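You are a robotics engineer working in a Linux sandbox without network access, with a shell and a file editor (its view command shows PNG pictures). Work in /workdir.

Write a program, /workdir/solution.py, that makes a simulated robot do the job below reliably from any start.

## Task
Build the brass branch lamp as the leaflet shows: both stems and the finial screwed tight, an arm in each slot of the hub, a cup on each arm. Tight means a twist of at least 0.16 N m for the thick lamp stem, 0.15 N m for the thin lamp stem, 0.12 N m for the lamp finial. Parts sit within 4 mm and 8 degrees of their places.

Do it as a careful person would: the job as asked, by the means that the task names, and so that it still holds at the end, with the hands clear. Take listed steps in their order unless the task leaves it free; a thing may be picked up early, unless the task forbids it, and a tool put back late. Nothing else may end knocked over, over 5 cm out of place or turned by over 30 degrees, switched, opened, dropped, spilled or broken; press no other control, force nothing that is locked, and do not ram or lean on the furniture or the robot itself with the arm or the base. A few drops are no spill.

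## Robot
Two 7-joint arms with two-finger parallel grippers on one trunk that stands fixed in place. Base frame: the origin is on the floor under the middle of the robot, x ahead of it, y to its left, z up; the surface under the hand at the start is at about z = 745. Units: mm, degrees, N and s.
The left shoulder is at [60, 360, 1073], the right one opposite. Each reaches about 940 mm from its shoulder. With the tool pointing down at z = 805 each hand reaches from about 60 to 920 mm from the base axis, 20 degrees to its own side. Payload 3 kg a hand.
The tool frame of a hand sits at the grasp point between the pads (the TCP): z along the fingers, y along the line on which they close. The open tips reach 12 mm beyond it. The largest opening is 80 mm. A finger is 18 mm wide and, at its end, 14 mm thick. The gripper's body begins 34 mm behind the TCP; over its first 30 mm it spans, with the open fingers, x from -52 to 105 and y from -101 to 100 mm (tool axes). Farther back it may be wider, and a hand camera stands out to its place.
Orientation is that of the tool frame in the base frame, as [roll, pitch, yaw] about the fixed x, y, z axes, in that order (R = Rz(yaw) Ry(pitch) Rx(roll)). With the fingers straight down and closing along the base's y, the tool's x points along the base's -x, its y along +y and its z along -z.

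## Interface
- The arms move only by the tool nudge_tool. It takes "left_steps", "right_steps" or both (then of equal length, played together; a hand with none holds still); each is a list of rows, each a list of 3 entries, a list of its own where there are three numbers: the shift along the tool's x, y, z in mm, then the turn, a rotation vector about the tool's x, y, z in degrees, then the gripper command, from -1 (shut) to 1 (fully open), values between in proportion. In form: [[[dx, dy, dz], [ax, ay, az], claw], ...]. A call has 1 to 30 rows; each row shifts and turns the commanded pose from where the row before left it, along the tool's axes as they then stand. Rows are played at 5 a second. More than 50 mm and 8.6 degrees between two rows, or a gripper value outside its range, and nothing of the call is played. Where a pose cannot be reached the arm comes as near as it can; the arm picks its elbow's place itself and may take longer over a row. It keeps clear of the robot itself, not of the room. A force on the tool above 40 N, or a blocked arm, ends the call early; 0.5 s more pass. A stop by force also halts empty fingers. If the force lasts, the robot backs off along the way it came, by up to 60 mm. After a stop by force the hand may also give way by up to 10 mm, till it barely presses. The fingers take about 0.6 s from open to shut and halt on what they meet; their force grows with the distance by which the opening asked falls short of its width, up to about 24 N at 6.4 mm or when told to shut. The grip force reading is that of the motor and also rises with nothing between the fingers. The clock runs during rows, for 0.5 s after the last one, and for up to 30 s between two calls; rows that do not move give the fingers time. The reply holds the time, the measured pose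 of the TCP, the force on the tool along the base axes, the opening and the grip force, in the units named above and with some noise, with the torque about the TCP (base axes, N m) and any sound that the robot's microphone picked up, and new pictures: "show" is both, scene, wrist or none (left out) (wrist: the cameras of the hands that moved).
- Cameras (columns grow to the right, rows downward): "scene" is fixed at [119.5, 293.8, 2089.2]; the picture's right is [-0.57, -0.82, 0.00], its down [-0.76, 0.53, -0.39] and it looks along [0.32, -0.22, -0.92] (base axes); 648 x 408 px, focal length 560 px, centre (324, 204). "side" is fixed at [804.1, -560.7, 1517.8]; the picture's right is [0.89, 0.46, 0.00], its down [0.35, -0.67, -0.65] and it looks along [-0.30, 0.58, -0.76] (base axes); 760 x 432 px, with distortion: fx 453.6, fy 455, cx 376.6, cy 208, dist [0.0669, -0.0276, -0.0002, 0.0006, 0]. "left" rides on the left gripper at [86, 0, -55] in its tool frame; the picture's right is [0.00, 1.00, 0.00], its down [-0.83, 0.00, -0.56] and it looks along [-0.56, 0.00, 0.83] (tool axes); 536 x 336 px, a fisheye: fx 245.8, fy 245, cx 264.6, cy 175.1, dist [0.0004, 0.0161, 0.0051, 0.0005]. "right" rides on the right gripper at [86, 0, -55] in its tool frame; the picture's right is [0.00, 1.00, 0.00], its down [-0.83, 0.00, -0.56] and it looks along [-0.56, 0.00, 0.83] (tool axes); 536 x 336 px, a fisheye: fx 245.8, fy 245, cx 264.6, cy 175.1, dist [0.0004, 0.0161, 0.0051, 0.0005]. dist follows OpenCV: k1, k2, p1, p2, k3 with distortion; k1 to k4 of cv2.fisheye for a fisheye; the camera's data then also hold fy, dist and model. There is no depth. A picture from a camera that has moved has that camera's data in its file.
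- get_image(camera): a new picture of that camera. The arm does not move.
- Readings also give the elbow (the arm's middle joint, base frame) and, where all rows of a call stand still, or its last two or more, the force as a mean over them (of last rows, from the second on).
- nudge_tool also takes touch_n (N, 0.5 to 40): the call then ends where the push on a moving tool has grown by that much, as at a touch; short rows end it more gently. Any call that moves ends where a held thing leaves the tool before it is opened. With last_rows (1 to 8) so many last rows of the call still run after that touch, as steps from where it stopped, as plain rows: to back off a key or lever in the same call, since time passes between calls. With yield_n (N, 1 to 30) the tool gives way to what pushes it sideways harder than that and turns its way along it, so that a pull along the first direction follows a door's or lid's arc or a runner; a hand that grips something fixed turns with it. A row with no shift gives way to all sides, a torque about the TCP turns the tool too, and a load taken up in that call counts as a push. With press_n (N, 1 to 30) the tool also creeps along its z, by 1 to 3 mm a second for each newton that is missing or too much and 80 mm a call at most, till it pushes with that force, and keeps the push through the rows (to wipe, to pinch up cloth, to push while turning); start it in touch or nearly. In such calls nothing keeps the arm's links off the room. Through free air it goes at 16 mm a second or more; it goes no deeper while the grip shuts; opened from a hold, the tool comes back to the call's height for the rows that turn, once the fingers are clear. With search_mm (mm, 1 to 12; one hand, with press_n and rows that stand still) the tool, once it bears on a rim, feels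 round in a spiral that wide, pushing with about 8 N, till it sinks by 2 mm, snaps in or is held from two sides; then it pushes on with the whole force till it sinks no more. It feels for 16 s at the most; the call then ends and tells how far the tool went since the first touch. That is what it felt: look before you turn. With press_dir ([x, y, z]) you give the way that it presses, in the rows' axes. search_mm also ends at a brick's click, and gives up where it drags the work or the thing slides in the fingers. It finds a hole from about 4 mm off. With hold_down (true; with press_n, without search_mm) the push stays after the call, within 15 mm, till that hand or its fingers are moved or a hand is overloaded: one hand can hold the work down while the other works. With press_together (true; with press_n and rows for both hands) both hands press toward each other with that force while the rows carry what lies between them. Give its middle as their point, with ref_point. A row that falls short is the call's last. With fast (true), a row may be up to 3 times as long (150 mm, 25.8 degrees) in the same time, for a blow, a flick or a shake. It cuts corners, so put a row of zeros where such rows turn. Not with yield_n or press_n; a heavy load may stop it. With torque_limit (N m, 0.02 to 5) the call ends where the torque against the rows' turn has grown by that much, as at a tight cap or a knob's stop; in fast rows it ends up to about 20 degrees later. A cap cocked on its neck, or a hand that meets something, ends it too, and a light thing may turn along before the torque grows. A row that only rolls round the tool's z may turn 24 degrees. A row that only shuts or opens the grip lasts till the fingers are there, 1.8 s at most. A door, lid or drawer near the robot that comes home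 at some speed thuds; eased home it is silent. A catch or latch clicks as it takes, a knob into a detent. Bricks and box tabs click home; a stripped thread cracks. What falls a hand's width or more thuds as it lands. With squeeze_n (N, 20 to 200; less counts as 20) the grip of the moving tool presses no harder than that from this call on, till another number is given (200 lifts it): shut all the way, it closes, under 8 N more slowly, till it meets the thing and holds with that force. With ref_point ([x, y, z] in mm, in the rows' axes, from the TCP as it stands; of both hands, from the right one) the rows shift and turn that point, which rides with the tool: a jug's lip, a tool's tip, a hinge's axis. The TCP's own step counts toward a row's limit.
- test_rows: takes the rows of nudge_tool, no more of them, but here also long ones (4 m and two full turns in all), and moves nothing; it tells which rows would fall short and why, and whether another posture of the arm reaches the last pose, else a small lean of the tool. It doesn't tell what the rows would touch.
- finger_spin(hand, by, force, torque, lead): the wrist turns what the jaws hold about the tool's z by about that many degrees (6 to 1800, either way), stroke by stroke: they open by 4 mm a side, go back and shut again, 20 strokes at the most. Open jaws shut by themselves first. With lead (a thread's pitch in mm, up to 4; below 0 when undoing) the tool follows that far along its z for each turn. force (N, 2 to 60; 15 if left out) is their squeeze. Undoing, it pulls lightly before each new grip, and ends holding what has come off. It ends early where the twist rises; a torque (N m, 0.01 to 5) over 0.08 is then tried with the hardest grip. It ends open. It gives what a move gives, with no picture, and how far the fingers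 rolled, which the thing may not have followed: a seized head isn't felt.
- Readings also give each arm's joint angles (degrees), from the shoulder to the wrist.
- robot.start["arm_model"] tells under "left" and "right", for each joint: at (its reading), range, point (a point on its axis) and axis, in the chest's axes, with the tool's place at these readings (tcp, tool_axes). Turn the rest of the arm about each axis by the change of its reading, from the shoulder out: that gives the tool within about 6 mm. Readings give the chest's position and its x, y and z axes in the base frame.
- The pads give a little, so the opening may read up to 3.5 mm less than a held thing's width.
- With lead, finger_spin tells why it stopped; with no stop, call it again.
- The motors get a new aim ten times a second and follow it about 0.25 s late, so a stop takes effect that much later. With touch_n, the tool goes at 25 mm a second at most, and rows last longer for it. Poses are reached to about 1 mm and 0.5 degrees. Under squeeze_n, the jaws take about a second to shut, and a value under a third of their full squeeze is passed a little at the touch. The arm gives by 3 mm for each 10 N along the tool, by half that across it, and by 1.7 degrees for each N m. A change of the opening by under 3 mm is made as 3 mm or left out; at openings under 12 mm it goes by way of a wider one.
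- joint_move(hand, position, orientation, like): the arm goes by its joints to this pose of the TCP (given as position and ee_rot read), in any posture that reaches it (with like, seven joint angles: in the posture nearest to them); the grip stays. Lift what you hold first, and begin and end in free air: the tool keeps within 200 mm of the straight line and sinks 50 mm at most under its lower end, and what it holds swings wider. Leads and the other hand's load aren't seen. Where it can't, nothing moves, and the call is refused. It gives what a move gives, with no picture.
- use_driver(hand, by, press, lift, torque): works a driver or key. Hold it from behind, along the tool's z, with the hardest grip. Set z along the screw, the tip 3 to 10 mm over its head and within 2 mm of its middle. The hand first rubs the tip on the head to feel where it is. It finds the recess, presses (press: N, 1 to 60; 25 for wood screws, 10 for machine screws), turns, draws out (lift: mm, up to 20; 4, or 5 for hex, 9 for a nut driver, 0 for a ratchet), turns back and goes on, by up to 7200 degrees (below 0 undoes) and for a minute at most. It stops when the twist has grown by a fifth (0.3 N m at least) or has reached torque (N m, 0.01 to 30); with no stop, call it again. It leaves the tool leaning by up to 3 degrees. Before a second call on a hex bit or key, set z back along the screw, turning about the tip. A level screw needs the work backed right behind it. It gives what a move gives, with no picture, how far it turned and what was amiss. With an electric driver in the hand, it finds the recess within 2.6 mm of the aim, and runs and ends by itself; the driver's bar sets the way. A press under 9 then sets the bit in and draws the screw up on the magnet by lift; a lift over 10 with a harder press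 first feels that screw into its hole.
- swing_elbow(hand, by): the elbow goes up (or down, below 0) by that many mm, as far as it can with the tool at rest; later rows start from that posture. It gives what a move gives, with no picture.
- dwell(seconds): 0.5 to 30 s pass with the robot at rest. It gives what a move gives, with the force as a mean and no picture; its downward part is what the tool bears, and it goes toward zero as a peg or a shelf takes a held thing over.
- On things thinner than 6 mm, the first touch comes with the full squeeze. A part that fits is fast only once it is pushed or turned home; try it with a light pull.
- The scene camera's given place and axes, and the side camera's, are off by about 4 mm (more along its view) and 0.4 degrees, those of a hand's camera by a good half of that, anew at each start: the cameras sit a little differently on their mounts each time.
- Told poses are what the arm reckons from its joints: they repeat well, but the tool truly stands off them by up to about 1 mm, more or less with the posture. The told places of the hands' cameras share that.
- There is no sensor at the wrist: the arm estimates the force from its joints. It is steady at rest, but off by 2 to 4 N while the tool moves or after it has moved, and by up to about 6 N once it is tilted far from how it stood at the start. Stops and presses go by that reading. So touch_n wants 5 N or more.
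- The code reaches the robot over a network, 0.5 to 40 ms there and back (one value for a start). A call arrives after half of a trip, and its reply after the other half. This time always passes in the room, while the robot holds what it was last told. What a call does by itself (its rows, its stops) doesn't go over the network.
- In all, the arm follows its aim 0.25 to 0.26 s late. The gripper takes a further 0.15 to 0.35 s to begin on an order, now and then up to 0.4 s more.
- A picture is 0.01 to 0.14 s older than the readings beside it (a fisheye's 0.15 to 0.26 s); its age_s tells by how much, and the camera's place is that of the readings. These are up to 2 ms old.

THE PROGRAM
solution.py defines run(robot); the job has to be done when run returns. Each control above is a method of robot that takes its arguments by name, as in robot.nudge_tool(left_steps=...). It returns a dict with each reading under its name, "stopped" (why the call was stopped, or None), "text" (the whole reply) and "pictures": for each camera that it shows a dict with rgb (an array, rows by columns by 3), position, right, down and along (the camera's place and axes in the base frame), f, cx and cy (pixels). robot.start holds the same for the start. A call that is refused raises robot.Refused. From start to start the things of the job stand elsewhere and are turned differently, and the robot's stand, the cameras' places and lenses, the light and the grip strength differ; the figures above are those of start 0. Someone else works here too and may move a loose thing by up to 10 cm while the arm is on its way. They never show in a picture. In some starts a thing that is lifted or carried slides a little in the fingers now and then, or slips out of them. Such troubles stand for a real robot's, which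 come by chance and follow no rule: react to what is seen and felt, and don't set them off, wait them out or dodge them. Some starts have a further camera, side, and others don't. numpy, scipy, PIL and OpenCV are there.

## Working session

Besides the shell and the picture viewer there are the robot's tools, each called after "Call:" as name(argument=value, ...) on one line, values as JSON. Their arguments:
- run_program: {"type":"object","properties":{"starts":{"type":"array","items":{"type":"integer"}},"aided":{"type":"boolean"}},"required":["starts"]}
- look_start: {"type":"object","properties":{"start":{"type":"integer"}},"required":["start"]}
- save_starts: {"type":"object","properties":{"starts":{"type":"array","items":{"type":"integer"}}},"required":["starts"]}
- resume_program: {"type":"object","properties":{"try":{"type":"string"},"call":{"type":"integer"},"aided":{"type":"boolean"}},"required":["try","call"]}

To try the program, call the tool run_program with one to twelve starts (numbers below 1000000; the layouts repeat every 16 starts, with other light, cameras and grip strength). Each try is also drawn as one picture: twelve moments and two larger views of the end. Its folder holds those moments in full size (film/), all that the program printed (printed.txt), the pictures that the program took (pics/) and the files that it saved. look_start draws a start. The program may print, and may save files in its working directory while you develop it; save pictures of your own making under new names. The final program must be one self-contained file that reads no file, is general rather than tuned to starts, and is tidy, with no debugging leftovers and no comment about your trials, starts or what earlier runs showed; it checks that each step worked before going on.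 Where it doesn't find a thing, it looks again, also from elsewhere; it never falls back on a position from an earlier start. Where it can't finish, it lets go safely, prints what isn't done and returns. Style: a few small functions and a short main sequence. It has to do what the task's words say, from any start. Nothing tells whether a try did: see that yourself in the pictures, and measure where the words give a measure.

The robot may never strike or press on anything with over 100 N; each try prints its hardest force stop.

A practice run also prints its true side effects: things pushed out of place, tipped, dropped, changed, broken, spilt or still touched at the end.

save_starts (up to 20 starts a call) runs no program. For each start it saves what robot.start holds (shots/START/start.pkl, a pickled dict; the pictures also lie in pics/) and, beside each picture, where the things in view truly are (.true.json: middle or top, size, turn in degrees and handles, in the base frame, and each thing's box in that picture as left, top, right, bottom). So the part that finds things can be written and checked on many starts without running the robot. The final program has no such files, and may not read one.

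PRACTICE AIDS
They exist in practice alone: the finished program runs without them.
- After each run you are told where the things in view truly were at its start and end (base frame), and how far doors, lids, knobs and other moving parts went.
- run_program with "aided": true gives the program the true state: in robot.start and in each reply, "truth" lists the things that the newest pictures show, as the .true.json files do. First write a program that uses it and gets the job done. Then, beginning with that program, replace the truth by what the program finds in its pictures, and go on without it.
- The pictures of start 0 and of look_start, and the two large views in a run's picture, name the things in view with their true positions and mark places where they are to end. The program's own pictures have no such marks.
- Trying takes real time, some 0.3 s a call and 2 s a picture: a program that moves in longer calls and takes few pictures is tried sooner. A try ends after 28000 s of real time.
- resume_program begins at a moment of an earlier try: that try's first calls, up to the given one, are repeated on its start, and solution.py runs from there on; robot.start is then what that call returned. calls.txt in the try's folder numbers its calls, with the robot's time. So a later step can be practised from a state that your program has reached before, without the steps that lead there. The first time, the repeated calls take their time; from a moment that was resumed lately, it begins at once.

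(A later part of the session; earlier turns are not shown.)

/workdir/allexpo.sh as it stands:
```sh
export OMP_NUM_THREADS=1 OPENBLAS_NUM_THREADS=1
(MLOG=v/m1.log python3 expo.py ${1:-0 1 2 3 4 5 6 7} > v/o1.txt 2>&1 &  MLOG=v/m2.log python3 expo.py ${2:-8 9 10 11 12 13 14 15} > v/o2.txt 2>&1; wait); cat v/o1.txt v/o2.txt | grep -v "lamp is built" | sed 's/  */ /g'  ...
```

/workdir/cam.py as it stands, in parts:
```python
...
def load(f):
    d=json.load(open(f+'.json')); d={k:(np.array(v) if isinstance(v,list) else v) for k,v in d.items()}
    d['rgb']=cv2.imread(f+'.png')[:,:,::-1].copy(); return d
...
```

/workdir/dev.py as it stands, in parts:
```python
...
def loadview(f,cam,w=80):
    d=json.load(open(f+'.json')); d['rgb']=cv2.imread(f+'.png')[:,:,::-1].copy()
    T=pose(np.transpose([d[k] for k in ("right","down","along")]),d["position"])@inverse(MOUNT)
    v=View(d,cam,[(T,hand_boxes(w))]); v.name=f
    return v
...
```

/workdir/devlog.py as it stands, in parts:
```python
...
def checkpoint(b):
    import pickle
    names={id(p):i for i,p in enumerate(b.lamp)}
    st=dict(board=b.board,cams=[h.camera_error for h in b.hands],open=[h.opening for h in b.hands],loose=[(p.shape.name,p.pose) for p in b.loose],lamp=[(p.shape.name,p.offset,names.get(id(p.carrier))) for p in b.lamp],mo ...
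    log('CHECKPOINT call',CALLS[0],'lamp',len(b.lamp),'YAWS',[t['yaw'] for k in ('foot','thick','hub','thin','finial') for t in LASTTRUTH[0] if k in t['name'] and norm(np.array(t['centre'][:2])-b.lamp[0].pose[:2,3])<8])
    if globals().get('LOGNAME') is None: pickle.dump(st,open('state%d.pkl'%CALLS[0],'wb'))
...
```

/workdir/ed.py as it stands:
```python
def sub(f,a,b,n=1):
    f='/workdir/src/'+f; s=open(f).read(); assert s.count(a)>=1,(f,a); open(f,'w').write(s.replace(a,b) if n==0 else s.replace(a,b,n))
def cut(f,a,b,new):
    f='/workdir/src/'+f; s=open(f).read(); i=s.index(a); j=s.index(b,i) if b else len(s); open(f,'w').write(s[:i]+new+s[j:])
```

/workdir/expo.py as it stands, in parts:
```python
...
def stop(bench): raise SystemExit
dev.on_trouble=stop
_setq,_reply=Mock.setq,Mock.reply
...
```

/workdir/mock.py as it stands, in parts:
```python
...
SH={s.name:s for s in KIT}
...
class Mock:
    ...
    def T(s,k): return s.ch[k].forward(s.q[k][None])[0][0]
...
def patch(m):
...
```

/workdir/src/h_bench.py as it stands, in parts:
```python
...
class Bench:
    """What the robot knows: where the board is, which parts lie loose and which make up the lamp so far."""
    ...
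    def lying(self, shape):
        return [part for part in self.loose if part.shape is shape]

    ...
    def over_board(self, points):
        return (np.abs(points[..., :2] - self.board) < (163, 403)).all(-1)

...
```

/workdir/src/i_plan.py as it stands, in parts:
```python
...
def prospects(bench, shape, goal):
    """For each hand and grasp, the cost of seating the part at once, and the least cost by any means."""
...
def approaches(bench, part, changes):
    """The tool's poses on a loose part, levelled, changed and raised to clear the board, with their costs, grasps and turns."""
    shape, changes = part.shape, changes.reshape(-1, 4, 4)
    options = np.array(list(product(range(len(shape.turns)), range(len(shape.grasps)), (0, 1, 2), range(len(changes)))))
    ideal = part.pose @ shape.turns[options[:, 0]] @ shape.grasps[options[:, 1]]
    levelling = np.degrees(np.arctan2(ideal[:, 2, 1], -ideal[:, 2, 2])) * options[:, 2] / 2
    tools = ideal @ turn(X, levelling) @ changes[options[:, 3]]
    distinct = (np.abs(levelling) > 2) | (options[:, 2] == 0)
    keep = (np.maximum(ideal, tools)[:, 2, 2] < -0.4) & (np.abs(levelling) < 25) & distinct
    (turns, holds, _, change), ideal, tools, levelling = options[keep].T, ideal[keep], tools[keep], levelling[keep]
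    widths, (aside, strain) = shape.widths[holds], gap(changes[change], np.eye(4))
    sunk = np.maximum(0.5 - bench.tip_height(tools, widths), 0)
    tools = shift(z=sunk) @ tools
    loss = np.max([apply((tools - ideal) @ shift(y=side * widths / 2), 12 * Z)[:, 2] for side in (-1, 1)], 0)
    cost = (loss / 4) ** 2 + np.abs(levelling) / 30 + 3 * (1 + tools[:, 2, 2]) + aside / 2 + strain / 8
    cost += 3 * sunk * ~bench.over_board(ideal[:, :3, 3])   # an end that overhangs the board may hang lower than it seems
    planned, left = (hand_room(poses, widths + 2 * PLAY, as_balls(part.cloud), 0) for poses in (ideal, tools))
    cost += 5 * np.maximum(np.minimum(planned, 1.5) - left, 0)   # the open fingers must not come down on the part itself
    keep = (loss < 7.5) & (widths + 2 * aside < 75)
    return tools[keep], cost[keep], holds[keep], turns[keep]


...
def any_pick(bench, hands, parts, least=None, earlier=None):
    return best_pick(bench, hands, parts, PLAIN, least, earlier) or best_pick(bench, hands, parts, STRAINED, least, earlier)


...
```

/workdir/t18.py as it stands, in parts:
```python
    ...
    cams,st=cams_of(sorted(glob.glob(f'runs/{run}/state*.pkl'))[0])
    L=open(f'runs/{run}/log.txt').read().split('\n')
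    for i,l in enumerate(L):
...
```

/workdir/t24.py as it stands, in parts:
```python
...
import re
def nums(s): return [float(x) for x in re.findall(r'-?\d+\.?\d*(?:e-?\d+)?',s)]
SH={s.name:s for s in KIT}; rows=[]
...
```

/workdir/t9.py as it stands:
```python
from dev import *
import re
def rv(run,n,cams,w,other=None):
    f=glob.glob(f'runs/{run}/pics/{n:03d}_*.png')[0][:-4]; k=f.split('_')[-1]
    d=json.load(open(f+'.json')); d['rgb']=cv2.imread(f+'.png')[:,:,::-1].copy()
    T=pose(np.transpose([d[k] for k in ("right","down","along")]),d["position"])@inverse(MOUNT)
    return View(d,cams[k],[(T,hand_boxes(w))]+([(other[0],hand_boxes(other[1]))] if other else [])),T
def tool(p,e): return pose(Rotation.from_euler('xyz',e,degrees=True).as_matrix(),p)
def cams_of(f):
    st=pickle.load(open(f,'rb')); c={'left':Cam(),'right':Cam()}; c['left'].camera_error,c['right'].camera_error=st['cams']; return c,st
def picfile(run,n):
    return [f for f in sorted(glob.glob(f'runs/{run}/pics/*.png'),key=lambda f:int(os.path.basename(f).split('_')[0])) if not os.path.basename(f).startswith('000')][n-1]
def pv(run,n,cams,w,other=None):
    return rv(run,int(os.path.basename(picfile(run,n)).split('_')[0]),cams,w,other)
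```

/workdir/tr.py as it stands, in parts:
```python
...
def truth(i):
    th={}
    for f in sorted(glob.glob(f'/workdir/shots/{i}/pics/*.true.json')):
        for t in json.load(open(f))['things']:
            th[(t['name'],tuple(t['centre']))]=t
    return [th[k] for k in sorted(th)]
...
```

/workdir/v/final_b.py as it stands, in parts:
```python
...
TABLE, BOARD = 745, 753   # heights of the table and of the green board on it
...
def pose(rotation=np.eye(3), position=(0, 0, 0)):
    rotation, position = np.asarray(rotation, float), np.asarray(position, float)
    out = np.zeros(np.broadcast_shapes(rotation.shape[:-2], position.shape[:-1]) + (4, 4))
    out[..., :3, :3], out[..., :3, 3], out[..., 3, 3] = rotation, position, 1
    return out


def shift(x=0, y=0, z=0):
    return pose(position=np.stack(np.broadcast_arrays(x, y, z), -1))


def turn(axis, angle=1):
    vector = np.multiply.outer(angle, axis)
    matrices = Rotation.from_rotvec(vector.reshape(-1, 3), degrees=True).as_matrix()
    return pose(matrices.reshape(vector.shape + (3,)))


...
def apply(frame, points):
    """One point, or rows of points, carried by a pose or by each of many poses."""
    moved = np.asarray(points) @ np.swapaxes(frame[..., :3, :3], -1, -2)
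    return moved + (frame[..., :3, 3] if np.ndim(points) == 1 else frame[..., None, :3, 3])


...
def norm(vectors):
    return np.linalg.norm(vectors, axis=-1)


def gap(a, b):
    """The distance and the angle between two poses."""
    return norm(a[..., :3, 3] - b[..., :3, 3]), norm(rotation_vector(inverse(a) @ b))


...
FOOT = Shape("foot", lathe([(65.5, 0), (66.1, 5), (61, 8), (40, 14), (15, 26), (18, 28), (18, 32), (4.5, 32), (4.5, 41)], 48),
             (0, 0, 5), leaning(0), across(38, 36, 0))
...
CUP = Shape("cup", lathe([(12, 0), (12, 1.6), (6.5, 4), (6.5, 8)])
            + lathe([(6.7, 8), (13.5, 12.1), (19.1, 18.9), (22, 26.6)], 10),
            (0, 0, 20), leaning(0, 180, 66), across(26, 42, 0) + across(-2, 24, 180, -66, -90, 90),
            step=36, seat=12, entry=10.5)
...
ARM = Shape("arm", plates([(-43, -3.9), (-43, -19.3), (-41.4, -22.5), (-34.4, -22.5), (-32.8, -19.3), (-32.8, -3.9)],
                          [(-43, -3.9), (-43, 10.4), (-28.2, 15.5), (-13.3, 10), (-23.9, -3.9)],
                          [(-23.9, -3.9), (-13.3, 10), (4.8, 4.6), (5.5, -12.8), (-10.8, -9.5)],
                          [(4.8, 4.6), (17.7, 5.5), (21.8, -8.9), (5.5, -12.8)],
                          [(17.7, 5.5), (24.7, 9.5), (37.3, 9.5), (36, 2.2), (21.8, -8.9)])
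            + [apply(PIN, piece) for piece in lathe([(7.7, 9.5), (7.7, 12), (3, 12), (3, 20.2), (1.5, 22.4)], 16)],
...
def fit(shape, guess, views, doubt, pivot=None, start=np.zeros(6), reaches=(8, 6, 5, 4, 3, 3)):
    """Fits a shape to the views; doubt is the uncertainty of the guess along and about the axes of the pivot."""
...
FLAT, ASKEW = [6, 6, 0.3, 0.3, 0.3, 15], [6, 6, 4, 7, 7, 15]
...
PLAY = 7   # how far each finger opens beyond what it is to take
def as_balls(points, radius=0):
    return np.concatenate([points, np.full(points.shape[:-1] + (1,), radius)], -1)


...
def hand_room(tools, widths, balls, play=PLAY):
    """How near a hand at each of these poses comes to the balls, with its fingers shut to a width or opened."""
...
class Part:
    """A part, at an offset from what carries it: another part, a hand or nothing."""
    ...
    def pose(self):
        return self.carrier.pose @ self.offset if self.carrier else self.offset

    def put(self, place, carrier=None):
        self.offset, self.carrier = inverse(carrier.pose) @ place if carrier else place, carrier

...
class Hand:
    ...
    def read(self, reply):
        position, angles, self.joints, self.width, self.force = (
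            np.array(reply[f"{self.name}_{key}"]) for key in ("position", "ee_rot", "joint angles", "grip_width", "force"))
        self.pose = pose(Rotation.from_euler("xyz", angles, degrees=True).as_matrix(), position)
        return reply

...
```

```bash
cd /workdir; sed -i 's/cost += 3 \* sunk \* ~bench/cost += K1 * sunk * ~bench/; s/cost += 5 \* np.maximum(np.minimum(planned, 1.5) - left, 0)/cost += K2 * np.maximum(np.minimum(planned, K3) - left, 0)/' src/i_plan.py; cat > t25.py <<'E'
import mock,sys,dev
from mock import *
for n in map(int,sys.argv[1:]):
    m=Mock(n); patch(m); b=dev.Bench(m); b.board=m.board; dev.K1=dev.K2=dev.K3=0
    foot=[p for p in m.parts if p.shape is FOOT][0]; b.lamp=b.places[:6]; b.lamp[0].put(shift(min(foot.T[0,3],650),foot.T[1,3],BOARD))
    b.loose=[Part(p.shape,p.T) for p in m.parts if p.shape in (ARM,CUP)]
    direct,least=dev.prospects(b,ARM,b.places[8].pose)
    for p in b.lying(ARM):
        if p.pose[2,2]>.5: continue
        out=[]
        for k in [(0,0,0),(3,0,0),(1.5,0,0),(0,5,1.5),(0,5,0.5),(1.5,5,0.5)]:
            dev.K1,dev.K2,dev.K3=k; c=dev.any_pick(b,b.hands,[p],least); out.append('%s%d:%.0f'%(c.hand.name[0],c.hold,c.cost) if c else '-')
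        if len({o.split(':')[0] for o in out})>1: print(n,np.round(apply(p.pose,ARM.middle)),' '.join(out),flush=True)
E
export OMP_NUM_THREADS=1 OPENBLAS_NUM_THREADS=1; (MLOG=v/m3.log python3 t25.py 0 1 2 3 4 5 6 7 > v/o3.txt 2>&1 & MLOG=v/m4.log python3 t25.py 8 9 10 11 12 13 14 15 > v/o4.txt 2>&1; wait); cat v/o3.txt v/o4.txt
```

```text
0 [541. 164. 758.] r23:28 r23:28 r23:28 r19:29 r23:29 r23:29
6 [457. 125. 754.] l31:43 l43:44 l43:44 l31:43 l31:43 l43:44
7 [513. 225. 756.] r22:32 r18:44 r18:38 r18:33 r18:33 r18:38
8 [465. 148. 756.] r22:31 l43:43 r18:38 r18:33 r18:33 r18:38
11 [518. 143. 755.] r22:31 r18:33 r18:33 r22:31 r22:31 r18:33
11 [513. 274. 756.] r18:35 l43:46 r18:46 r18:37 r18:37 l43:46
15 [468. 116. 756.] r22:32 l51:38 l51:38 r22:32 r22:32 l51:38
```

```bash
cd /workdir; export OMP_NUM_THREADS=1 OPENBLAS_NUM_THREADS=1; sed -i "s/if len({o.split(':')\[0\] for o in out})>1: print(n,/if 1: print(n,p.pose[2,:3].round(2),/" t25.py; MLOG=v/m3.log python3 t25.py 12 7; cat > t26.py <<'E'
"""askew vs flat fits of the lying arms in real surveys"""
from t9 import *
for run in sys.argv[1:]:
    st=pickle.load(open(sorted(glob.glob(f'runs/{run}/state*.pkl'))[0],'rb')); n=int(run.split('start')[1])
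    cams,_=cams_of(sorted(glob.glob(f'runs/{run}/state*.pkl'))[0])
    fs=sorted(glob.glob(f'runs/{run}/pics/0*_*.png')); fs=[f for f in fs if not f.split('/')[-1].startswith('000')][:12]
    vs=[loadview(f[:-4],cams[f.split('_')[-1][:-4]]) for f in fs]; views=vs[:4]+vs[6:10]
    for k,T in st['loose']:
        if k!='arm' or T[2,2]>.5: continue
        c=apply(T,ARM.middle); t=min((t for t in truth(n%16) if 'arm' in t['name']),key=lambda t:norm(t['centre']-c))
        if c[0]-st['board'][0]>-135: continue
        F=min((shift(*T[:2,3],758.3)@turn(Z,np.degrees(np.arctan2(T[1,0],T[0,0])))@r for r in ARM.rests[2:]),key=lambda F:gap(F,T)[1])
        f=fit(ARM,F,views,FLAT); a=fit(ARM,f.pose,views,ASKEW); a2=fit(ARM,a.pose,views,ASKEW)
        d=lambda r:'%.2f/%d tab z %.1f tilt %.0f'%(r.support,r.merit,apply(r.pose,np.array([-38,0,-18.]))[2],np.degrees(np.arccos(r.pose[2,2])))
        print(run,t['centre'],t['tilt'],'| used tab z %.1f'%apply(T,np.array([-38,0,-18.]))[2],'| flat',d(f),'| askew',d(a),'| again',d(a2))
E
python3 t26.py 034_start44 038_start124 038_start119 038_start118 038_start120 038_start123 038_start127 038_start126 038_start116 038_start117 039_start129 039_start130 039_start131
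```

```text
12 [ 0.08  1.   -0.  ] [425. 320. 758.] l51:41 l51:41 l51:41 l51:41 l51:41 l51:41
12 [ 0.07  1.   -0.  ] [460. 143. 758.] r18:31 r18:31 r18:31 r18:31 r18:31 r18:31
7 [0.13 0.99 0.09] [513. 225. 756.] r22:32 r18:44 r18:38 r18:33 r18:33 r18:38
7 [ 0.07  1.   -0.  ] [527. 177. 758.] l43:35 l43:35 l43:35 l43:35 l43:35 l43:35
7 [ 0.07  1.   -0.  ] [814. 264. 758.] l51:41 l51:41 l51:41 l51:41 l51:41 l51:41
7 [0.07 1.   0.  ] [798. 431. 758.] l43:37 l43:37 l43:37 l43:37 l43:37 l43:37
034_start44 [424.0, 320.0, 757.0] 94 | used tab z 755.0 | flat 0.83/224 tab z 754.9 tilt 90 | askew 0.92/288 tab z 753.9 tilt 95 | again 0.92/286 tab z 753.7 tilt 95
038_start124 [424.0, 320.0, 757.0] 94 | used tab z 755.2 | flat 0.88/254 tab z 755.1 tilt 90 | askew 0.89/266 tab z 754.0 tilt 94 | again 0.89/260 tab z 753.9 tilt 94
038_start119 [514.0, 225.0, 755.0] 85 | used tab z 749.1 | flat 0.76/188 tab z 754.4 tilt 90 | askew 0.92/291 tab z 749.2 tilt 85 | again 0.93/302 tab z 749.1 tilt 85
038_start119 [528.0, 177.0, 758.0] 90 | used tab z 756.0 | flat 0.93/333 tab z 755.9 tilt 90 | askew 0.93/327 tab z 756.3 tilt 90 | again 0.93/325 tab z 756.3 tilt 90
038_start118 [474.0, 53.0, 758.0] 90 | used tab z 755.8 | flat 0.92/349 tab z 755.7 tilt 90 | askew 0.92/348 tab z 756.0 tilt 92 | again 0.92/350 tab z 756.0 tilt 92
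038_start118 [458.0, 125.0, 754.0] 90 | used tab z 743.4 | flat 0.48/0 tab z 755.3 tilt 90 | askew 0.90/270 tab z 743.5 tilt 90 | again 0.90/270 tab z 743.4 tilt 90
038_start120 [465.0, 149.0, 756.0] 83 | used tab z 749.7 | flat 0.80/210 tab z 754.7 tilt 90 | askew 0.92/287 tab z 749.6 tilt 84 | again 0.93/289 tab z 749.6 tilt 83
038_start123 [518.0, 143.0, 756.0] 91 | used tab z 750.5 | flat 0.76/183 tab z 754.3 tilt 90 | askew 0.89/274 tab z 750.6 tilt 91 | again 0.87/264 tab z 750.5 tilt 91
038_start123 [513.0, 274.0, 756.0] 70 | used tab z 748.9 | flat 0.65/101 tab z 755.2 tilt 90 | askew 0.91/252 tab z 748.5 tilt 71 | again 0.91/246 tab z 748.3 tilt 70
038_start127 [479.0, 161.0, 758.0] 90 | used tab z 755.5 | flat 0.90/300 tab z 755.4 tilt 90 | askew 0.90/296 tab z 754.9 tilt 90 | again 0.90/296 tab z 754.9 tilt 90
038_start127 [468.0, 116.0, 756.0] 95 | used tab z 751.7 | flat 0.75/179 tab z 754.5 tilt 90 | askew 0.86/247 tab z 751.8 tilt 95 | again 0.89/267 tab z 751.8 tilt 96
038_start126 [417.0, 132.0, 757.0] 105 | used tab z 755.8 | flat 0.65/119 tab z 755.4 tilt 90 | askew 0.83/245 tab z 756.6 tilt 104 | again 0.83/242 tab z 756.9 tilt 106
038_start116 [417.0, 283.0, 758.0] 90 | used tab z 755.9 | flat 0.82/226 tab z 756.1 tilt 90 | askew 0.89/272 tab z 756.0 tilt 87 | again 0.89/270 tab z 755.9 tilt 87
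038_start117 [428.0, 395.0, 755.0] 90 | used tab z 752.2 | flat 0.82/170 tab z 754.8 tilt 90 | askew 0.92/232 tab z 754.2 tilt 91 | again 0.92/232 tab z 754.2 tilt 91
039_start129 [520.0, 75.0, 756.0] 88 | used tab z 752.1 | flat 0.84/291 tab z 753.7 tilt 90 | askew 0.86/318 tab z 750.7 tilt 88 | again 0.86/314 tab z 750.7 tilt 88
```

```bash
cd /workdir; cat > /tmp/e5.py <<'E'
from ed import *
cut('i_plan.py','''    cost = (loss / 4) ** 2''','''    keep = (loss < 7.5)''','''    loss += K1 * ~bench.over_board(ideal[:, :3, 3])   # an end that overhangs the board may hang lower than it seems
    planned, left = (hand_room(poses, widths + 2 * PLAY, as_balls(part.cloud), 0) for poses in (ideal, tools))
    cost = (loss / 4) ** 2 + np.abs(levelling) / 30 + 3 * (1 + tools[:, 2, 2]) + aside / 2 + strain / 8
    cost += K2 * np.maximum(np.minimum(planned, K3) - left, 0)   # the open fingers must not come down on the part itself
''')
E
PYTHONPATH=. python3 /tmp/e5.py; cat > t27.py <<'E'
"""re-plan the real picks from the recorded states"""
import mock,sys,dev,re
from mock import *
for run in sys.argv[1:]:
    n=int(run.split('start')[1]); m=Mock(n); patch(m); b=dev.Bench(m); L=open(f'runs/{run}/log.txt').read().split('\n')
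    for i,l in enumerate(L):
        if not(l.startswith('CHECKPOINT') and i+4<len(L)): continue
        k=next((j for j in range(i+1,min(i+40,len(L))) if L[j].startswith('fetch')),None)
        if not k or not L[k].startswith('fetch arm'): continue
        pk=next(x for x in L[k:] if x.startswith('pick'))
        if float(pk.split()[-1])<50: continue
        st=pickle.load(open(f'runs/{run}/state{l.split()[2]}.pkl','rb')); b.board=st['board']; b.lamp=[]
        for nm,off,c in st['lamp']: b.lamp.append(Part(SH[nm],off,b.lamp[c] if c is not None else None))
        b.loose=[Part(SH[nm],T) for nm,T in st['loose']]
        g=[float(x) for x in re.findall(r'-?\d+\.?\d*',L[k])[:4]]; dev.K1=dev.K2=dev.K3=0
        direct,least=dev.prospects(b,ARM,shift(*g[:3])@turn(Z,g[3]))
        at=np.array([float(x) for x in pk.split('[')[1].split(']')[0].split()]); p=min(b.lying(ARM),key=lambda p:norm(p.pose[:3,3]-at)); out=[]
        for kk in [(0,0,0),(1.5,0,0),(0,5,0),(0,5,.5),(0,10,1),(1.5,10,1)]:
            dev.K1,dev.K2,dev.K3=kk; c=dev.any_pick(b,b.hands,[p],least); out.append('%s%d:%.0f'%(c.hand.name[0],c.hold,c.cost) if c else '-')
        print(run[9:],' '.join(pk.split()[2:7]),np.round(at),' '.join(out),'*' if len({o.split(':')[0] for o in out})>1 else '',flush=True)
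E
export OMP_NUM_THREADS=1 OPENBLAS_NUM_THREADS=1; (MLOG=v/m3.log timeout 500 python3 t27.py 038_start{124,119,116,117,118,120,121} 039_start128 > v/o3.txt 2>&1 & MLOG=v/m4.log timeout 500 python3 t27.py 038_start{122,123,125,126,127} 039_start{129,130,131} > v/o4.txt 2>&1; wait); cat v/o3.txt v/o4.txt
```

```text
124 left hold 18 cost 27.1 [458. 142. 758.] l18:27 l18:27 l18:27 l18:27 l18:27 l18:27 
124 left hold 23 cost 32.5 [424. 319. 758.] l23:33 l23:34 l23:33 l23:33 l23:33 l23:34 
124 left hold 51 cost 37.4 [424. 318. 758.] l51:37 l51:37 l51:37 l51:37 l51:37 l51:37 
119 left hold 43 cost 32.4 [527. 176. 759.] l43:33 l43:33 l43:33 l43:33 l43:33 l43:33 
119 left hold 18 cost 34.0 [797. 431. 758.] l18:34 l18:35 l18:34 l18:34 l18:34 l18:35 
119 right hold 43 cost 35.9 [513. 226. 756.] r43:36 r43:36 r43:36 r43:36 r43:36 r43:36 
119 left hold 19 cost 33.9 [813. 266. 758.] l19:34 l19:34 l19:39 l19:41 l51:42 l51:42 *
116 right hold 18 cost 29.5 [485. 149. 759.] l50:30 l50:30 l50:30 l50:30 l50:30 l50:30 
116 left hold 22 cost 35.0 [416. 284. 760.] l22:35 l22:35 l22:35 l19:36 l19:36 l19:36 *
116 left hold 43 cost 34.6 [462. 245. 759.] l43:35 l43:35 l43:35 l43:35 l43:35 l43:35 
116 left hold 50 cost 47.7 [485. 314. 778.] l50:48 l50:48 l50:48 l50:48 l50:48 l50:48 
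117 left hold 43 cost 31.2 [468. 168. 758.] l43:31 l43:31 l43:31 l43:31 l43:31 l43:31 
117 left hold 47 cost 49.3 [428. 395. 754.] l47:49 l47:49 l47:49 l47:49 l47:49 l47:49 
118 left hold 23 cost 28.4 [698. 320. 758.] l23:28 l23:28 l23:28 l23:29 l23:30 l23:30 
118 right hold 43 cost 31.3 [475.  52. 758.] r43:31 r43:31 r43:31 r43:31 r43:31 r43:31 
118 right hold 43 cost 35.9 [460. 125. 754.] r43:36 r43:36 r43:36 r43:36 r43:36 r43:36 
120 left hold 22 cost 24.8 [516.   7. 758.] l22:25 l22:25 l22:25 l22:26 l22:26 l22:26 
120 right hold 22 cost 27.7 [466. 150. 756.] r22:28 r22:29 r22:28 r22:30 r22:30 r18:30 *
120 left hold 22 cost 28.1 [738. 364. 758.] l22:28 l22:28 l22:28 l22:29 l22:29 l22:29 
120 right hold 22 cost 25.0 [488. 118. 758.] r22:25 r22:26 r22:25 r22:25 r22:25 r22:26 
121 right hold 23 cost 29.5 [532. 169. 758.] r23:30 r23:30 r23:30 r23:31 r19:31 r19:31 *
128 left hold 23 cost 25.1 [541. 165. 758.] l23:25 l23:25 l23:25 l23:26 l23:26 l23:26 
122 left hold 43 cost 32.6 [460. 110. 758.] l43:33 l43:33 l43:33 l43:33 l43:33 l43:33 
122 left hold 22 cost 28.7 [525. 290. 758.] l23:29 l23:29 l23:29 l23:30 l23:31 l23:31 
122 left hold 21 cost 30.2 [703. 300. 758.] l21:30 l21:30 l21:30 l21:31 l17:31 l17:31 *
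123 right hold 22 cost 28.9 [518. 143. 756.] r22:29 r22:30 r22:29 r22:29 r22:29 r22:30 
123 left hold 22 cost 32.6 [513. 275. 756.] l22:33 r43:40 l22:34 l22:34 l22:34 r43:40 *
125 right hold 22 cost 26.4 [477. 139. 758.] r22:26 r22:26 r22:26 r22:27 r22:27 r22:27 
125 left hold 22 cost 27.9 [490. 465. 759.] l22:28 l22:28 l22:28 l22:29 l22:29 l22:29 
125 left hold 43 cost 28.8 [535. 207. 758.] l43:29 l43:29 l43:29 l43:29 l43:29 l43:29 
125 left hold 22 cost 29.8 [693. 384. 758.] l22:30 l22:30 l22:30 l22:31 l22:31 l22:31 
125 right hold 22 cost 37.8 [566. 326. 759.] l19:39 l19:39 l19:39 l19:39 l19:39 l19:39 
126 right hold 43 cost 33.0 [418. 131. 758.] r43:33 r43:33 r43:33 r43:33 r43:33 r43:33 
126 right hold 43 cost 38.1 [519. 279. 758.] r43:38 r43:38 r43:38 r43:38 r43:38 r43:38 
127 right hold 22 cost 28.9 [468. 114. 756.] r22:29 r22:31 r22:29 r22:29 r22:29 r22:31 
127 right hold 22 cost 28.9 [478. 162. 758.] r23:29 r23:29 r23:29 r19:30 r19:30 r19:30 *
127 left hold 51 cost 47.2 [687. 289. 758.] l51:47 l51:47 l51:47 l51:47 l51:47 l51:47 
129 right hold 22 cost 22.3 [522.  75. 755.] r22:22 r22:23 r22:22 r22:22 r22:22 r22:23 
129 left hold 22 cost 26.8 [547. 216. 758.] l22:27 l22:27 l22:27 l22:28 l22:28 l22:28 
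129 left hold 50 cost 38.6 [790. 279. 758.] l50:39 l50:39 l50:39 l50:39 l50:39 l50:39 
129 right hold 51 cost 48.9 [613. 275. 759.] r51:49 r51:49 r51:52 r51:54 l50:60 l50:60 *
129 left hold 24 cost 52.4 [661. -47. 758.] l24:52 l24:52 l24:52 l24:52 l24:52 l24:52 
130 right hold 50 cost 29.5 [542. 176. 758.] r50:29 r50:30 r50:29 r50:29 r50:29 r50:30 
130 left hold 50 cost 31.3 [585. 260. 758.] l50:31 l50:31 l50:31 l50:31 l50:31 l50:31 
130 left hold 50 cost 49.8 [523. 380. 754.] l50:50 l50:51 l50:50 l50:50 l50:50 l50:51 
131 left hold 43 cost 32.7 [462. 205. 759.] l43:33 l43:33 l43:33 l43:33 l43:33 l43:33 
131 left hold 22 cost 27.8 [675. 411. 759.] l22:28 l22:28 l22:28 l22:29 l22:29 l22:29 
131 left hold 22 cost 28.5 [419. 433. 758.] l22:29 l22:29 l22:29 l22:30 l22:31 l22:31 
```

```bash
cd /workdir; export OMP_NUM_THREADS=1; sed "s/out.append('%s%d:%.0f'.*/out.append('%s%d:%.0f'%(c.hand.name[0],c.hold,c.cost)); print('    ',kk,c.tool[:3,3],Rotation.from_matrix(c.tool[:3,:3]).as_euler('xyz',degrees=True),'tips',[apply(c.tool@shift(y=s*4.75),12*Z) for s in(-1,1)],'tab',apply(p.pose,np.array([-38,0,-18.])),b.board) if kk in[(0,0,0),(1.5,10,1)] and abs(at[0]-424)<3 else 0/" t27.py > /tmp/t.py; PYTHONPATH=. MLOG=v/m3.log python3 /tmp/t.py 038_start124 034_start44; ls runs/038_start124/pics | sed -n '196,204p' | tr '\n' ' '; python3 - <<'E'
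from t9 import *
f=picfile('038_start124',99); print(f)
im=cv2.imread(f); cv2.imwrite('v/a.png',cv2.resize((255*(im[110:290,170:400]/255.)**.7).astype('uint8'),None,fx=4,fy=4,interpolation=cv2.INTER_CUBIC))
E
```

```text
370_right.png 372_right.json 372_right.png 375_right.json 375_right.png 378_left.json 378_left.png 379_right.json 379_right.png runs/038_start124/pics/384_left.pngTraceback (most recent call last):
  File "/tmp/t.py", line 2, in <module>
    import mock,sys,dev,re
  File "/workdir/mock.py", line 4, in <module>
    import dev
  File "/workdir/dev.py", line 4, in <module>
    exec(compile(source(os.environ.get('LAST','z')),'<src>','exec'))
    ~~~~^^^^^^^^^^^^^^^^^^^^^^^^^^^^^^^^^^^^^^^^^^^^^^^^^^^^^^^^^^^^
  File "<src>", line 13, in <module>
ModuleNotFoundError: No module named 'cv2'
```

View /workdir/v/a.png

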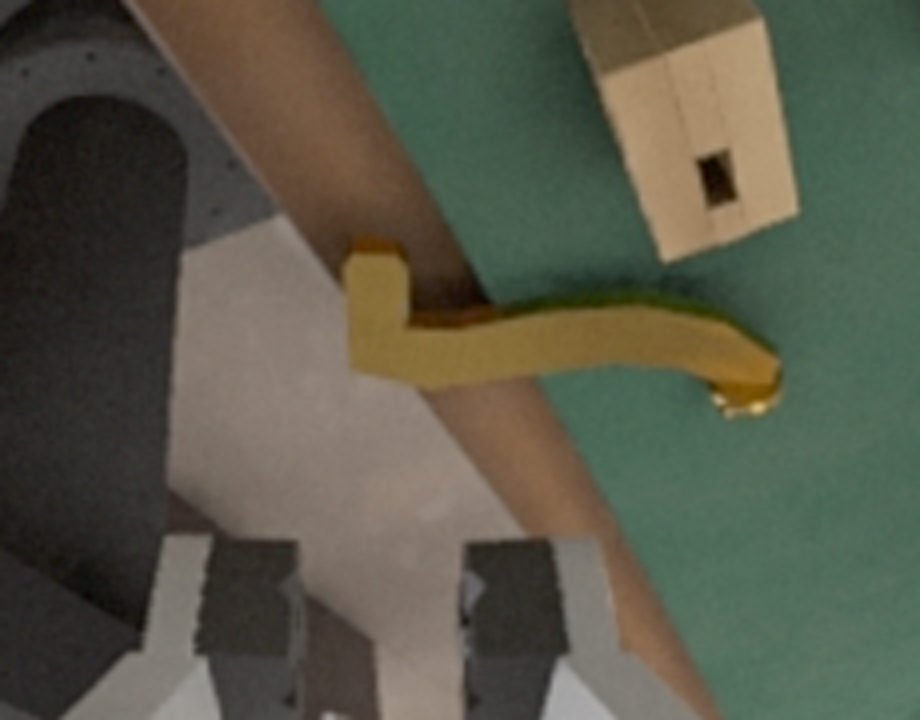

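```bash
cd /workdir; export OMP_NUM_THREADS=1; cp /tmp/t.py t28.py; MLOG=v/m3.log python3 t28.py 038_start124 034_start44
```

```text
124 left hold 18 cost 27.1 [458. 142. 758.] l18:27 l18:27 l18:27 l18:27 l18:27 l18:27 
     (0, 0, 0) [397.31 353.59 766.16] [175.48  11.91  64.85] tips [array([392.79, 352.9 , 754.08]), array([401.43, 349.01, 754.82])] tab [396.41 350.71 755.63] [570.06 129.34]
     (1.5, 10, 1) [397.31 353.59 766.16] [175.48  11.91  64.85] tips [array([392.79, 352.9 , 754.08]), array([401.43, 349.01, 754.82])] tab [396.41 350.71 755.63] [570.06 129.34]
124 left hold 23 cost 32.5 [424. 319. 758.] l23:33 l23:34 l23:33 l23:33 l23:33 l23:34 
     (0, 0, 0) [444.38 285.84 766.11] [180.    -0.02  67.06] tips [array([440.  , 287.7 , 754.11]), array([448.75, 283.99, 754.11])] tab [396.11 349.71 754.84] [570.06 129.34]
     (1.5, 10, 1) [444.38 285.84 766.11] [180.    -0.02  67.06] tips [array([440.  , 287.7 , 754.11]), array([448.75, 283.99, 754.11])] tab [396.11 349.71 754.84] [570.06 129.34]
124 left hold 51 cost 37.4 [424. 318. 758.] l51:37 l51:37 l51:37 l51:37 l51:37 l51:37 
44 left hold 18 cost 26.8 [458. 141. 758.] l18:27 l18:27 l18:27 l18:27 l18:27 l18:27 
     (0, 0, 0) [400.62 355.06 766.69] [175.47  11.86  63.34] tips [array([396.09, 354.49, 754.61]), array([404.63, 350.38, 755.35])] tab [399.65 352.21 754.98] [570.83 129.08]
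     (1.5, 10, 1) [444.74 286.07 767.49] [-175.56    0.1  -115.72] tips [array([449.85, 283.63, 755.9 ]), array([441.32, 287.74, 755.16])] tab [399.65 352.21 754.98] [570.83 129.08]
44 left hold 23 cost 33.3 [426. 320. 758.] l23:34 l23:35 l23:34 l23:35 l23:35 r50:36 *
```

```bash
cd /workdir; cat > /tmp/e6.py <<'E'
from ed import *
sub('i_plan.py','''    loss += K1 * ~bench.over_board(ideal[:, :3, 3])   # an end that overhangs the board may hang lower than it seems
''','''    overhangs = bench.over_board(part.pose[:3, 3]) & ~bench.over_board(ideal[:, :3, 3])
    loss += K1 * overhangs   # such an end may hang lower than it seems
''')
E
PYTHONPATH=. python3 /tmp/e6.py; sed -i 's/for kk in \[.*\]:$/for kk in [(0,0,0),(3,10,1)]:/' t27.py
export OMP_NUM_THREADS=1 OPENBLAS_NUM_THREADS=1; (MLOG=v/m3.log timeout 500 python3 t27.py 038_start{124,119,116,117,118,120,121} 039_start128 034_start44 > v/o3.txt 2>&1 & MLOG=v/m4.log timeout 500 python3 t27.py 038_start{122,123,125,126,127} 039_start{129,130,131} > v/o4.txt 2>&1; wait); cat v/o3.txt v/o4.txt | grep "\*\|Error\|-$"; cat v/o3.txt v/o4.txt | wc -l
```

```text
124 left hold 23 cost 32.5 [424. 319. 758.] l23:33 r50:35 *
119 left hold 19 cost 33.9 [813. 266. 758.] l19:34 l51:42 *
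116 left hold 22 cost 35.0 [416. 284. 760.] l22:35 l19:36 *
120 right hold 22 cost 27.7 [466. 150. 756.] r22:28 r18:31 *
121 right hold 23 cost 29.5 [532. 169. 758.] r23:30 r19:31 *
44 left hold 23 cost 33.3 [426. 320. 758.] l23:34 r50:36 *
122 left hold 21 cost 30.2 [703. 300. 758.] l21:30 l17:31 *
123 left hold 22 cost 32.6 [513. 275. 756.] l22:33 r43:40 *
127 right hold 22 cost 28.9 [468. 114. 756.] r22:29 l51:35 *
127 right hold 22 cost 28.9 [478. 162. 758.] r23:29 r19:30 *
129 right hold 51 cost 48.9 [613. 275. 759.] r51:49 l50:60 *
50
```

```bash
cd /workdir; cat > /tmp/e7.py <<'E'
from ed import *
cut('i_plan.py','''    overhangs = bench''','''    keep = (loss < 7.5)''','''    cost = (loss / 4) ** 2 + np.abs(levelling) / 30 + 3 * (1 + tools[:, 2, 2]) + aside / 2 + strain / 8
    overhangs = bench.over_board(part.pose[:3, 3]) & ~bench.over_board(ideal[:, :3, 3])
    cost += 12 * (overhangs & (loss > 4.5))   # such an end may hang lower than it seems, and escape a shallow grip
    planned, left = (hand_room(poses, widths + 2 * PLAY, as_balls(part.cloud), 0) for poses in (ideal, tools))
    cost += 10 * np.maximum(np.minimum(planned, 1) - left, 0)   # the open fingers must not come down on the part itself
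''')
E
PYTHONPATH=. python3 /tmp/e7.py; grep -n "^def approaches" -A24 src/i_plan.py; sed -i 's/^dev.on_trouble=stop/dev.on_trouble=lambda b:None/' expo.py; timeout 570 bash allexpo.sh 2>&1 | tail -28 | grep -v "{}$"; grep -c ^handover v/m1.log v/m2.log
```

```text
79:def approaches(bench, part, changes):
80-    """The tool's poses on a loose part, levelled, changed and raised to clear the board, with their costs, grasps and turns."""
81-    shape, changes = part.shape, changes.reshape(-1, 4, 4)
82-    options = np.array(list(product(range(len(shape.turns)), range(len(shape.grasps)), (0, 1, 2), range(len(changes)))))
83-    ideal = part.pose @ shape.turns[options[:, 0]] @ shape.grasps[options[:, 1]]
84-    levelling = np.degrees(np.arctan2(ideal[:, 2, 1], -ideal[:, 2, 2])) * options[:, 2] / 2
85-    tools = ideal @ turn(X, levelling) @ changes[options[:, 3]]
86-    distinct = (np.abs(levelling) > 2) | (options[:, 2] == 0)
87-    keep = (np.maximum(ideal, tools)[:, 2, 2] < -0.4) & (np.abs(levelling) < 25) & distinct
88-    (turns, holds, _, change), ideal, tools, levelling = options[keep].T, ideal[keep], tools[keep], levelling[keep]
89-    widths, (aside, strain) = shape.widths[holds], gap(changes[change], np.eye(4))
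90-    sunk = np.maximum(0.5 - bench.tip_height(tools, widths), 0)
91-    tools = shift(z=sunk) @ tools
92-    loss = np.max([apply((tools - ideal) @ shift(y=side * widths / 2), 12 * Z)[:, 2] for side in (-1, 1)], 0)
93-    cost = (loss / 4) ** 2 + np.abs(levelling) / 30 + 3 * (1 + tools[:, 2, 2]) + aside / 2 + strain / 8
94-    overhangs = bench.over_board(part.pose[:3, 3]) & ~bench.over_board(ideal[:, :3, 3])
95-    cost += 12 * (overhangs & (loss > 4.5))   # such an end may hang lower than it seems, and escape a shallow grip
96-    planned, left = (hand_room(poses, widths + 2 * PLAY, as_balls(part.cloud), 0) for poses in (ideal, tools))
97-    cost += 10 * np.maximum(np.minimum(planned, 1) - left, 0)   # the open fingers must not come down on the part itself
98-    keep = (loss < 7.5) & (widths + 2 * aside < 75)
99-    return tools[keep], cost[keep], holds[keep], turns[keep]
100-
101-
102-Pick = namedtuple("Pick", "cost hand part tool hold turn joints")
103-
--- start 7 [671. 79.] Setback: the arm was not gripped
 sim 1329 cpu 50 rss 194 {(436, 'r', 'other'): -2.9}
v/o1.txt:8
v/o2.txt:8
hand_over  t/run   210 edge< 0:   0.1 30:   1.2 60:   9.3 90:  13.4 120:  39.0  mean h 206  risk 28.98
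pick       t/run    42 edge< 0:   0.2 30:   6.9 60:  12.3 90:  16.0 120:  22.4  mean h 27  risk 3.05
present    t/run   141 edge< 0:   0.0 30:   0.2 60:   2.8 90:   5.9 120:  16.4  mean h 201  risk 15.72
put_down   t/run     4 edge< 0:   0.0 30:   0.0 60:   0.5 90:   0.8 120:   1.7  mean h 44  risk 0.10
seat       t/run   117 edge< 0:   0.0 30:   0.0 60:   2.7 90:   6.5 120:  17.2  mean h 162  risk 11.22
all        t/run   513 edge< 0:   0.3 30:   8.3 60:  27.6 90:  42.6 120:  96.8  mean h 179  risk 59.07
[67, 77, 61, 65, 55, 49, 56, 69, 54, 66, 43, 66, 48, 50, 60, 60]
v/m1.log:94
v/m2.log:83
```

```bash
cd /workdir; cmp solution.py v/final_b.py && echo same_as_final_b; python3 lint.py; wc solution.py; diff -r src v/src_final_b
```

```text
same_as_final_b
long fn travel 35
long fn fetch 29
0 triple blanks
 1778 11094 89002 solution.py
diff -r src/h_bench.py v/src_final_b/h_bench.py
45,47d44
<     def over_board(self, points):
<         return (np.abs(points[..., :2] - self.board) < (163, 403)).all(-1)
< 
50c47,48
<         return (points[..., 2] - np.where(self.over_board(points), BOARD, TABLE)).min(-1)
---
>         on_board = (np.abs(points[..., :2] - self.board) < (163, 403)).all(-1)
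>         return (points[..., 2] - np.where(on_board, BOARD, TABLE)).min(-1)
diff -r src/i_plan.py v/src_final_b/i_plan.py
94,97d93
<     overhangs = bench.over_board(part.pose[:3, 3]) & ~bench.over_board(ideal[:, :3, 3])
<     cost += 12 * (overhangs & (loss > 4.5))   # such an end may hang lower than it seems, and escape a shallow grip
<     planned, left = (hand_room(poses, widths + 2 * PLAY, as_balls(part.cloud), 0) for poses in (ideal, tools))
<     cost += 10 * np.maximum(np.minimum(planned, 1) - left, 0)   # the open fingers must not come down on the part itself
```

```bash
cd /workdir; python3 build.py dev x_few.py; cat fn.sh; wc solution.py; sed -n 60,135p src/i_plan.py
```

```text
1886 lines
f () 
{ 
    sed -n "$2,$3p" runs/$1/log.txt | sed -e 's/  */ /g' -e 's/np.float64//g' -e 's/\([0-9]\.[0-9][0-9]\)[0-9]\{3,\}/\1/g' -e 's/ M \[[^]]*\]//' -e 's/stops so far: [0-9]*, the hardest at [0-9]* N//' | grep -v "PIC.*\]$\|travel vias" | cut -c1-${4:-220}
}
g () { # g RUN PATTERN before after [nth] [width]
  n=$(grep -n "$2" runs/$1/log.txt | sed -n "${5:-1}p" | cut -d: -f1); echo "== $1 line $n"; sed -n "$((n-$3)),$((n+$4))p" runs/$1/log.txt | sed -e 's/  */ /g' -e 's/np.float64//g' -e 's/\([0-9]\.[0-9][0-9]\)[0-9]\{3,\}/\1/g' -e 's/ M \[[^]]*\]//' -e 's/stops so far: [0-9]*, the hardest at [0-9]* N//' | grep -v "travel vias" | sed 's/\(PIC [0-9]*\).*/\1/' | cut -c1-${6:-170}
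}
 1885 11719 95793 solution.py


def prospects(bench, shape, goal):
    """For each hand and grasp, the cost of seating the part at once, and the least cost by any means."""
    direct = {hand: np.full(len(shape.grasps), np.inf) for hand in bench.hands}
    for hand, cost in direct.items():
        cost[shape.seating] = seating_ways(bench, hand, shape, goal, shape.grasps[shape.seating], shape.widths[shape.seating])[0]
    relayed = relay_cost(shape, direct)
    least = first = {hand: np.minimum(direct[hand], relayed) for hand in direct}
    for _ in range(3):
        least = {hand: np.minimum(first[hand], (passes(bench, shape)[hand] + least[hand.other]).min(1)) for hand in direct}
    return direct, least


PLAIN = shift(y=np.array([0, -4, 4]))   # small changes to a grasp, and larger ones for a part that is hemmed in
STRAINED = turn(Y, np.array([0, -20, 20, -38, 38]))[:, None] @ turn(box((0, -11, 11), [0], (0, -14, 14)))
LIFT = shift(z=35)


def approaches(bench, part, changes):
    """The tool's poses on a loose part, levelled, changed and raised to clear the board, with their costs, grasps and turns."""
    shape, changes = part.shape, changes.reshape(-1, 4, 4)
    options = np.array(list(product(range(len(shape.turns)), range(len(shape.grasps)), (0, 1, 2), range(len(changes)))))
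    ideal = part.pose @ shape.turns[options[:, 0]] @ shape.grasps[options[:, 1]]
    levelling = np.degrees(np.arctan2(ideal[:, 2, 1], -ideal[:, 2, 2])) * options[:, 2] / 2
    tools = ideal @ turn(X, levelling) @ changes[options[:, 3]]
    distinct = (np.abs(levelling) > 2) | (options[:, 2] == 0)
    keep = (np.maximum(ideal, tools)[:, 2, 2] < -0.4) & (np.abs(levelling) < 25) & distinct
    (turns, holds, _, change), ideal, tools, levelling = options[keep].T, ideal[keep], tools[keep], levelling[keep]
    widths, (aside, strain) = shape.widths[holds], gap(changes[change], np.eye(4))
    sunk = np.maximum(0.5 - bench.tip_height(tools, widths), 0)
    tools = shift(z=sunk) @ tools
    loss = np.max([apply((tools - ideal) @ shift(y=side * widths / 2), 12 * Z)[:, 2] for side in (-1, 1)], 0)
    cost = (loss / 4) ** 2 + np.abs(levelling) / 30 + 3 * (1 + tools[:, 2, 2]) + aside / 2 + strain / 8
    overhangs = bench.over_board(part.pose[:3, 3]) & ~bench.over_board(ideal[:, :3, 3])
    cost += 12 * (overhangs & (loss > 4.5))   # such an end may hang lower than it seems, and escape a shallow grip
    planned, left = (hand_room(poses, widths + 2 * PLAY, as_balls(part.cloud), 0) for poses in (ideal, tools))
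    cost += 10 * np.maximum(np.minimum(planned, 1) - left, 0)   # the open fingers must not come down on the part itself
    keep = (loss < 7.5) & (widths + 2 * aside < 75)
    return tools[keep], cost[keep], holds[keep], turns[keep]


Pick = namedtuple("Pick", "cost hand part tool hold turn joints")


def picks_of(bench, hands, part, changes, least, earlier):
    """The ways to pick up a part, given the later costs of each grasp; those near an earlier choice are cheaper."""
    tools, cost, holds, turns = approaches(bench, part, changes)
    if earlier:
        cost += gap(tools, earlier.tool)[1] / 15 + gap(tools, earlier.tool)[0] / 10
    misses = sum((gap(tools, tool)[0] < 12) & (np.abs(tools[:, :3, 1] @ tool[:3, 1]) > 0.95) for tool in bench.missed)
    cost += np.where(misses < 2, 30 * misses, np.inf)
    cost += min(norm((part.pose - bench.lamp[0].pose)[:2, 3]), 200) / 15   # parts near the lamp go before it spreads
    ways = np.stack([tools, LIFT @ tools, tools @ BACK[1], tools @ BACK[2]], 1)
    for hand in hands:
        rating, joints = bench.rate(hand, ways, part.shape.widths[holds], part)
        rating += cost + (least[hand][holds] if least else 0)
        for i in np.flatnonzero(np.isfinite(rating)):
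            yield Pick(rating[i], hand, part, tools[i], holds[i], part.shape.turns[turns[i]], joints[i, -1])


def best_pick(bench, hands, parts, changes, least=None, earlier=None):
    """The cheapest way to pick up one of the parts, or None."""
    picks = [pick for part in parts for pick in picks_of(bench, hands, part, changes, least, earlier)]
    log("  strained", len(picks)) if changes is STRAINED else None  #DEV
    return min(picks, key=lambda pick: pick.cost, default=None)


def any_pick(bench, hands, parts, least=None, earlier=None):
    return best_pick(bench, hands, parts, PLAIN, least, earlier) or best_pick(bench, hands, parts, STRAINED, least, earlier)


def in_the_way(bench, parts, changes, least):
    """The loose parts that hinder what would otherwise be the best pick of one of these."""
    cleared = copy(bench)
    cleared.loose = []
```

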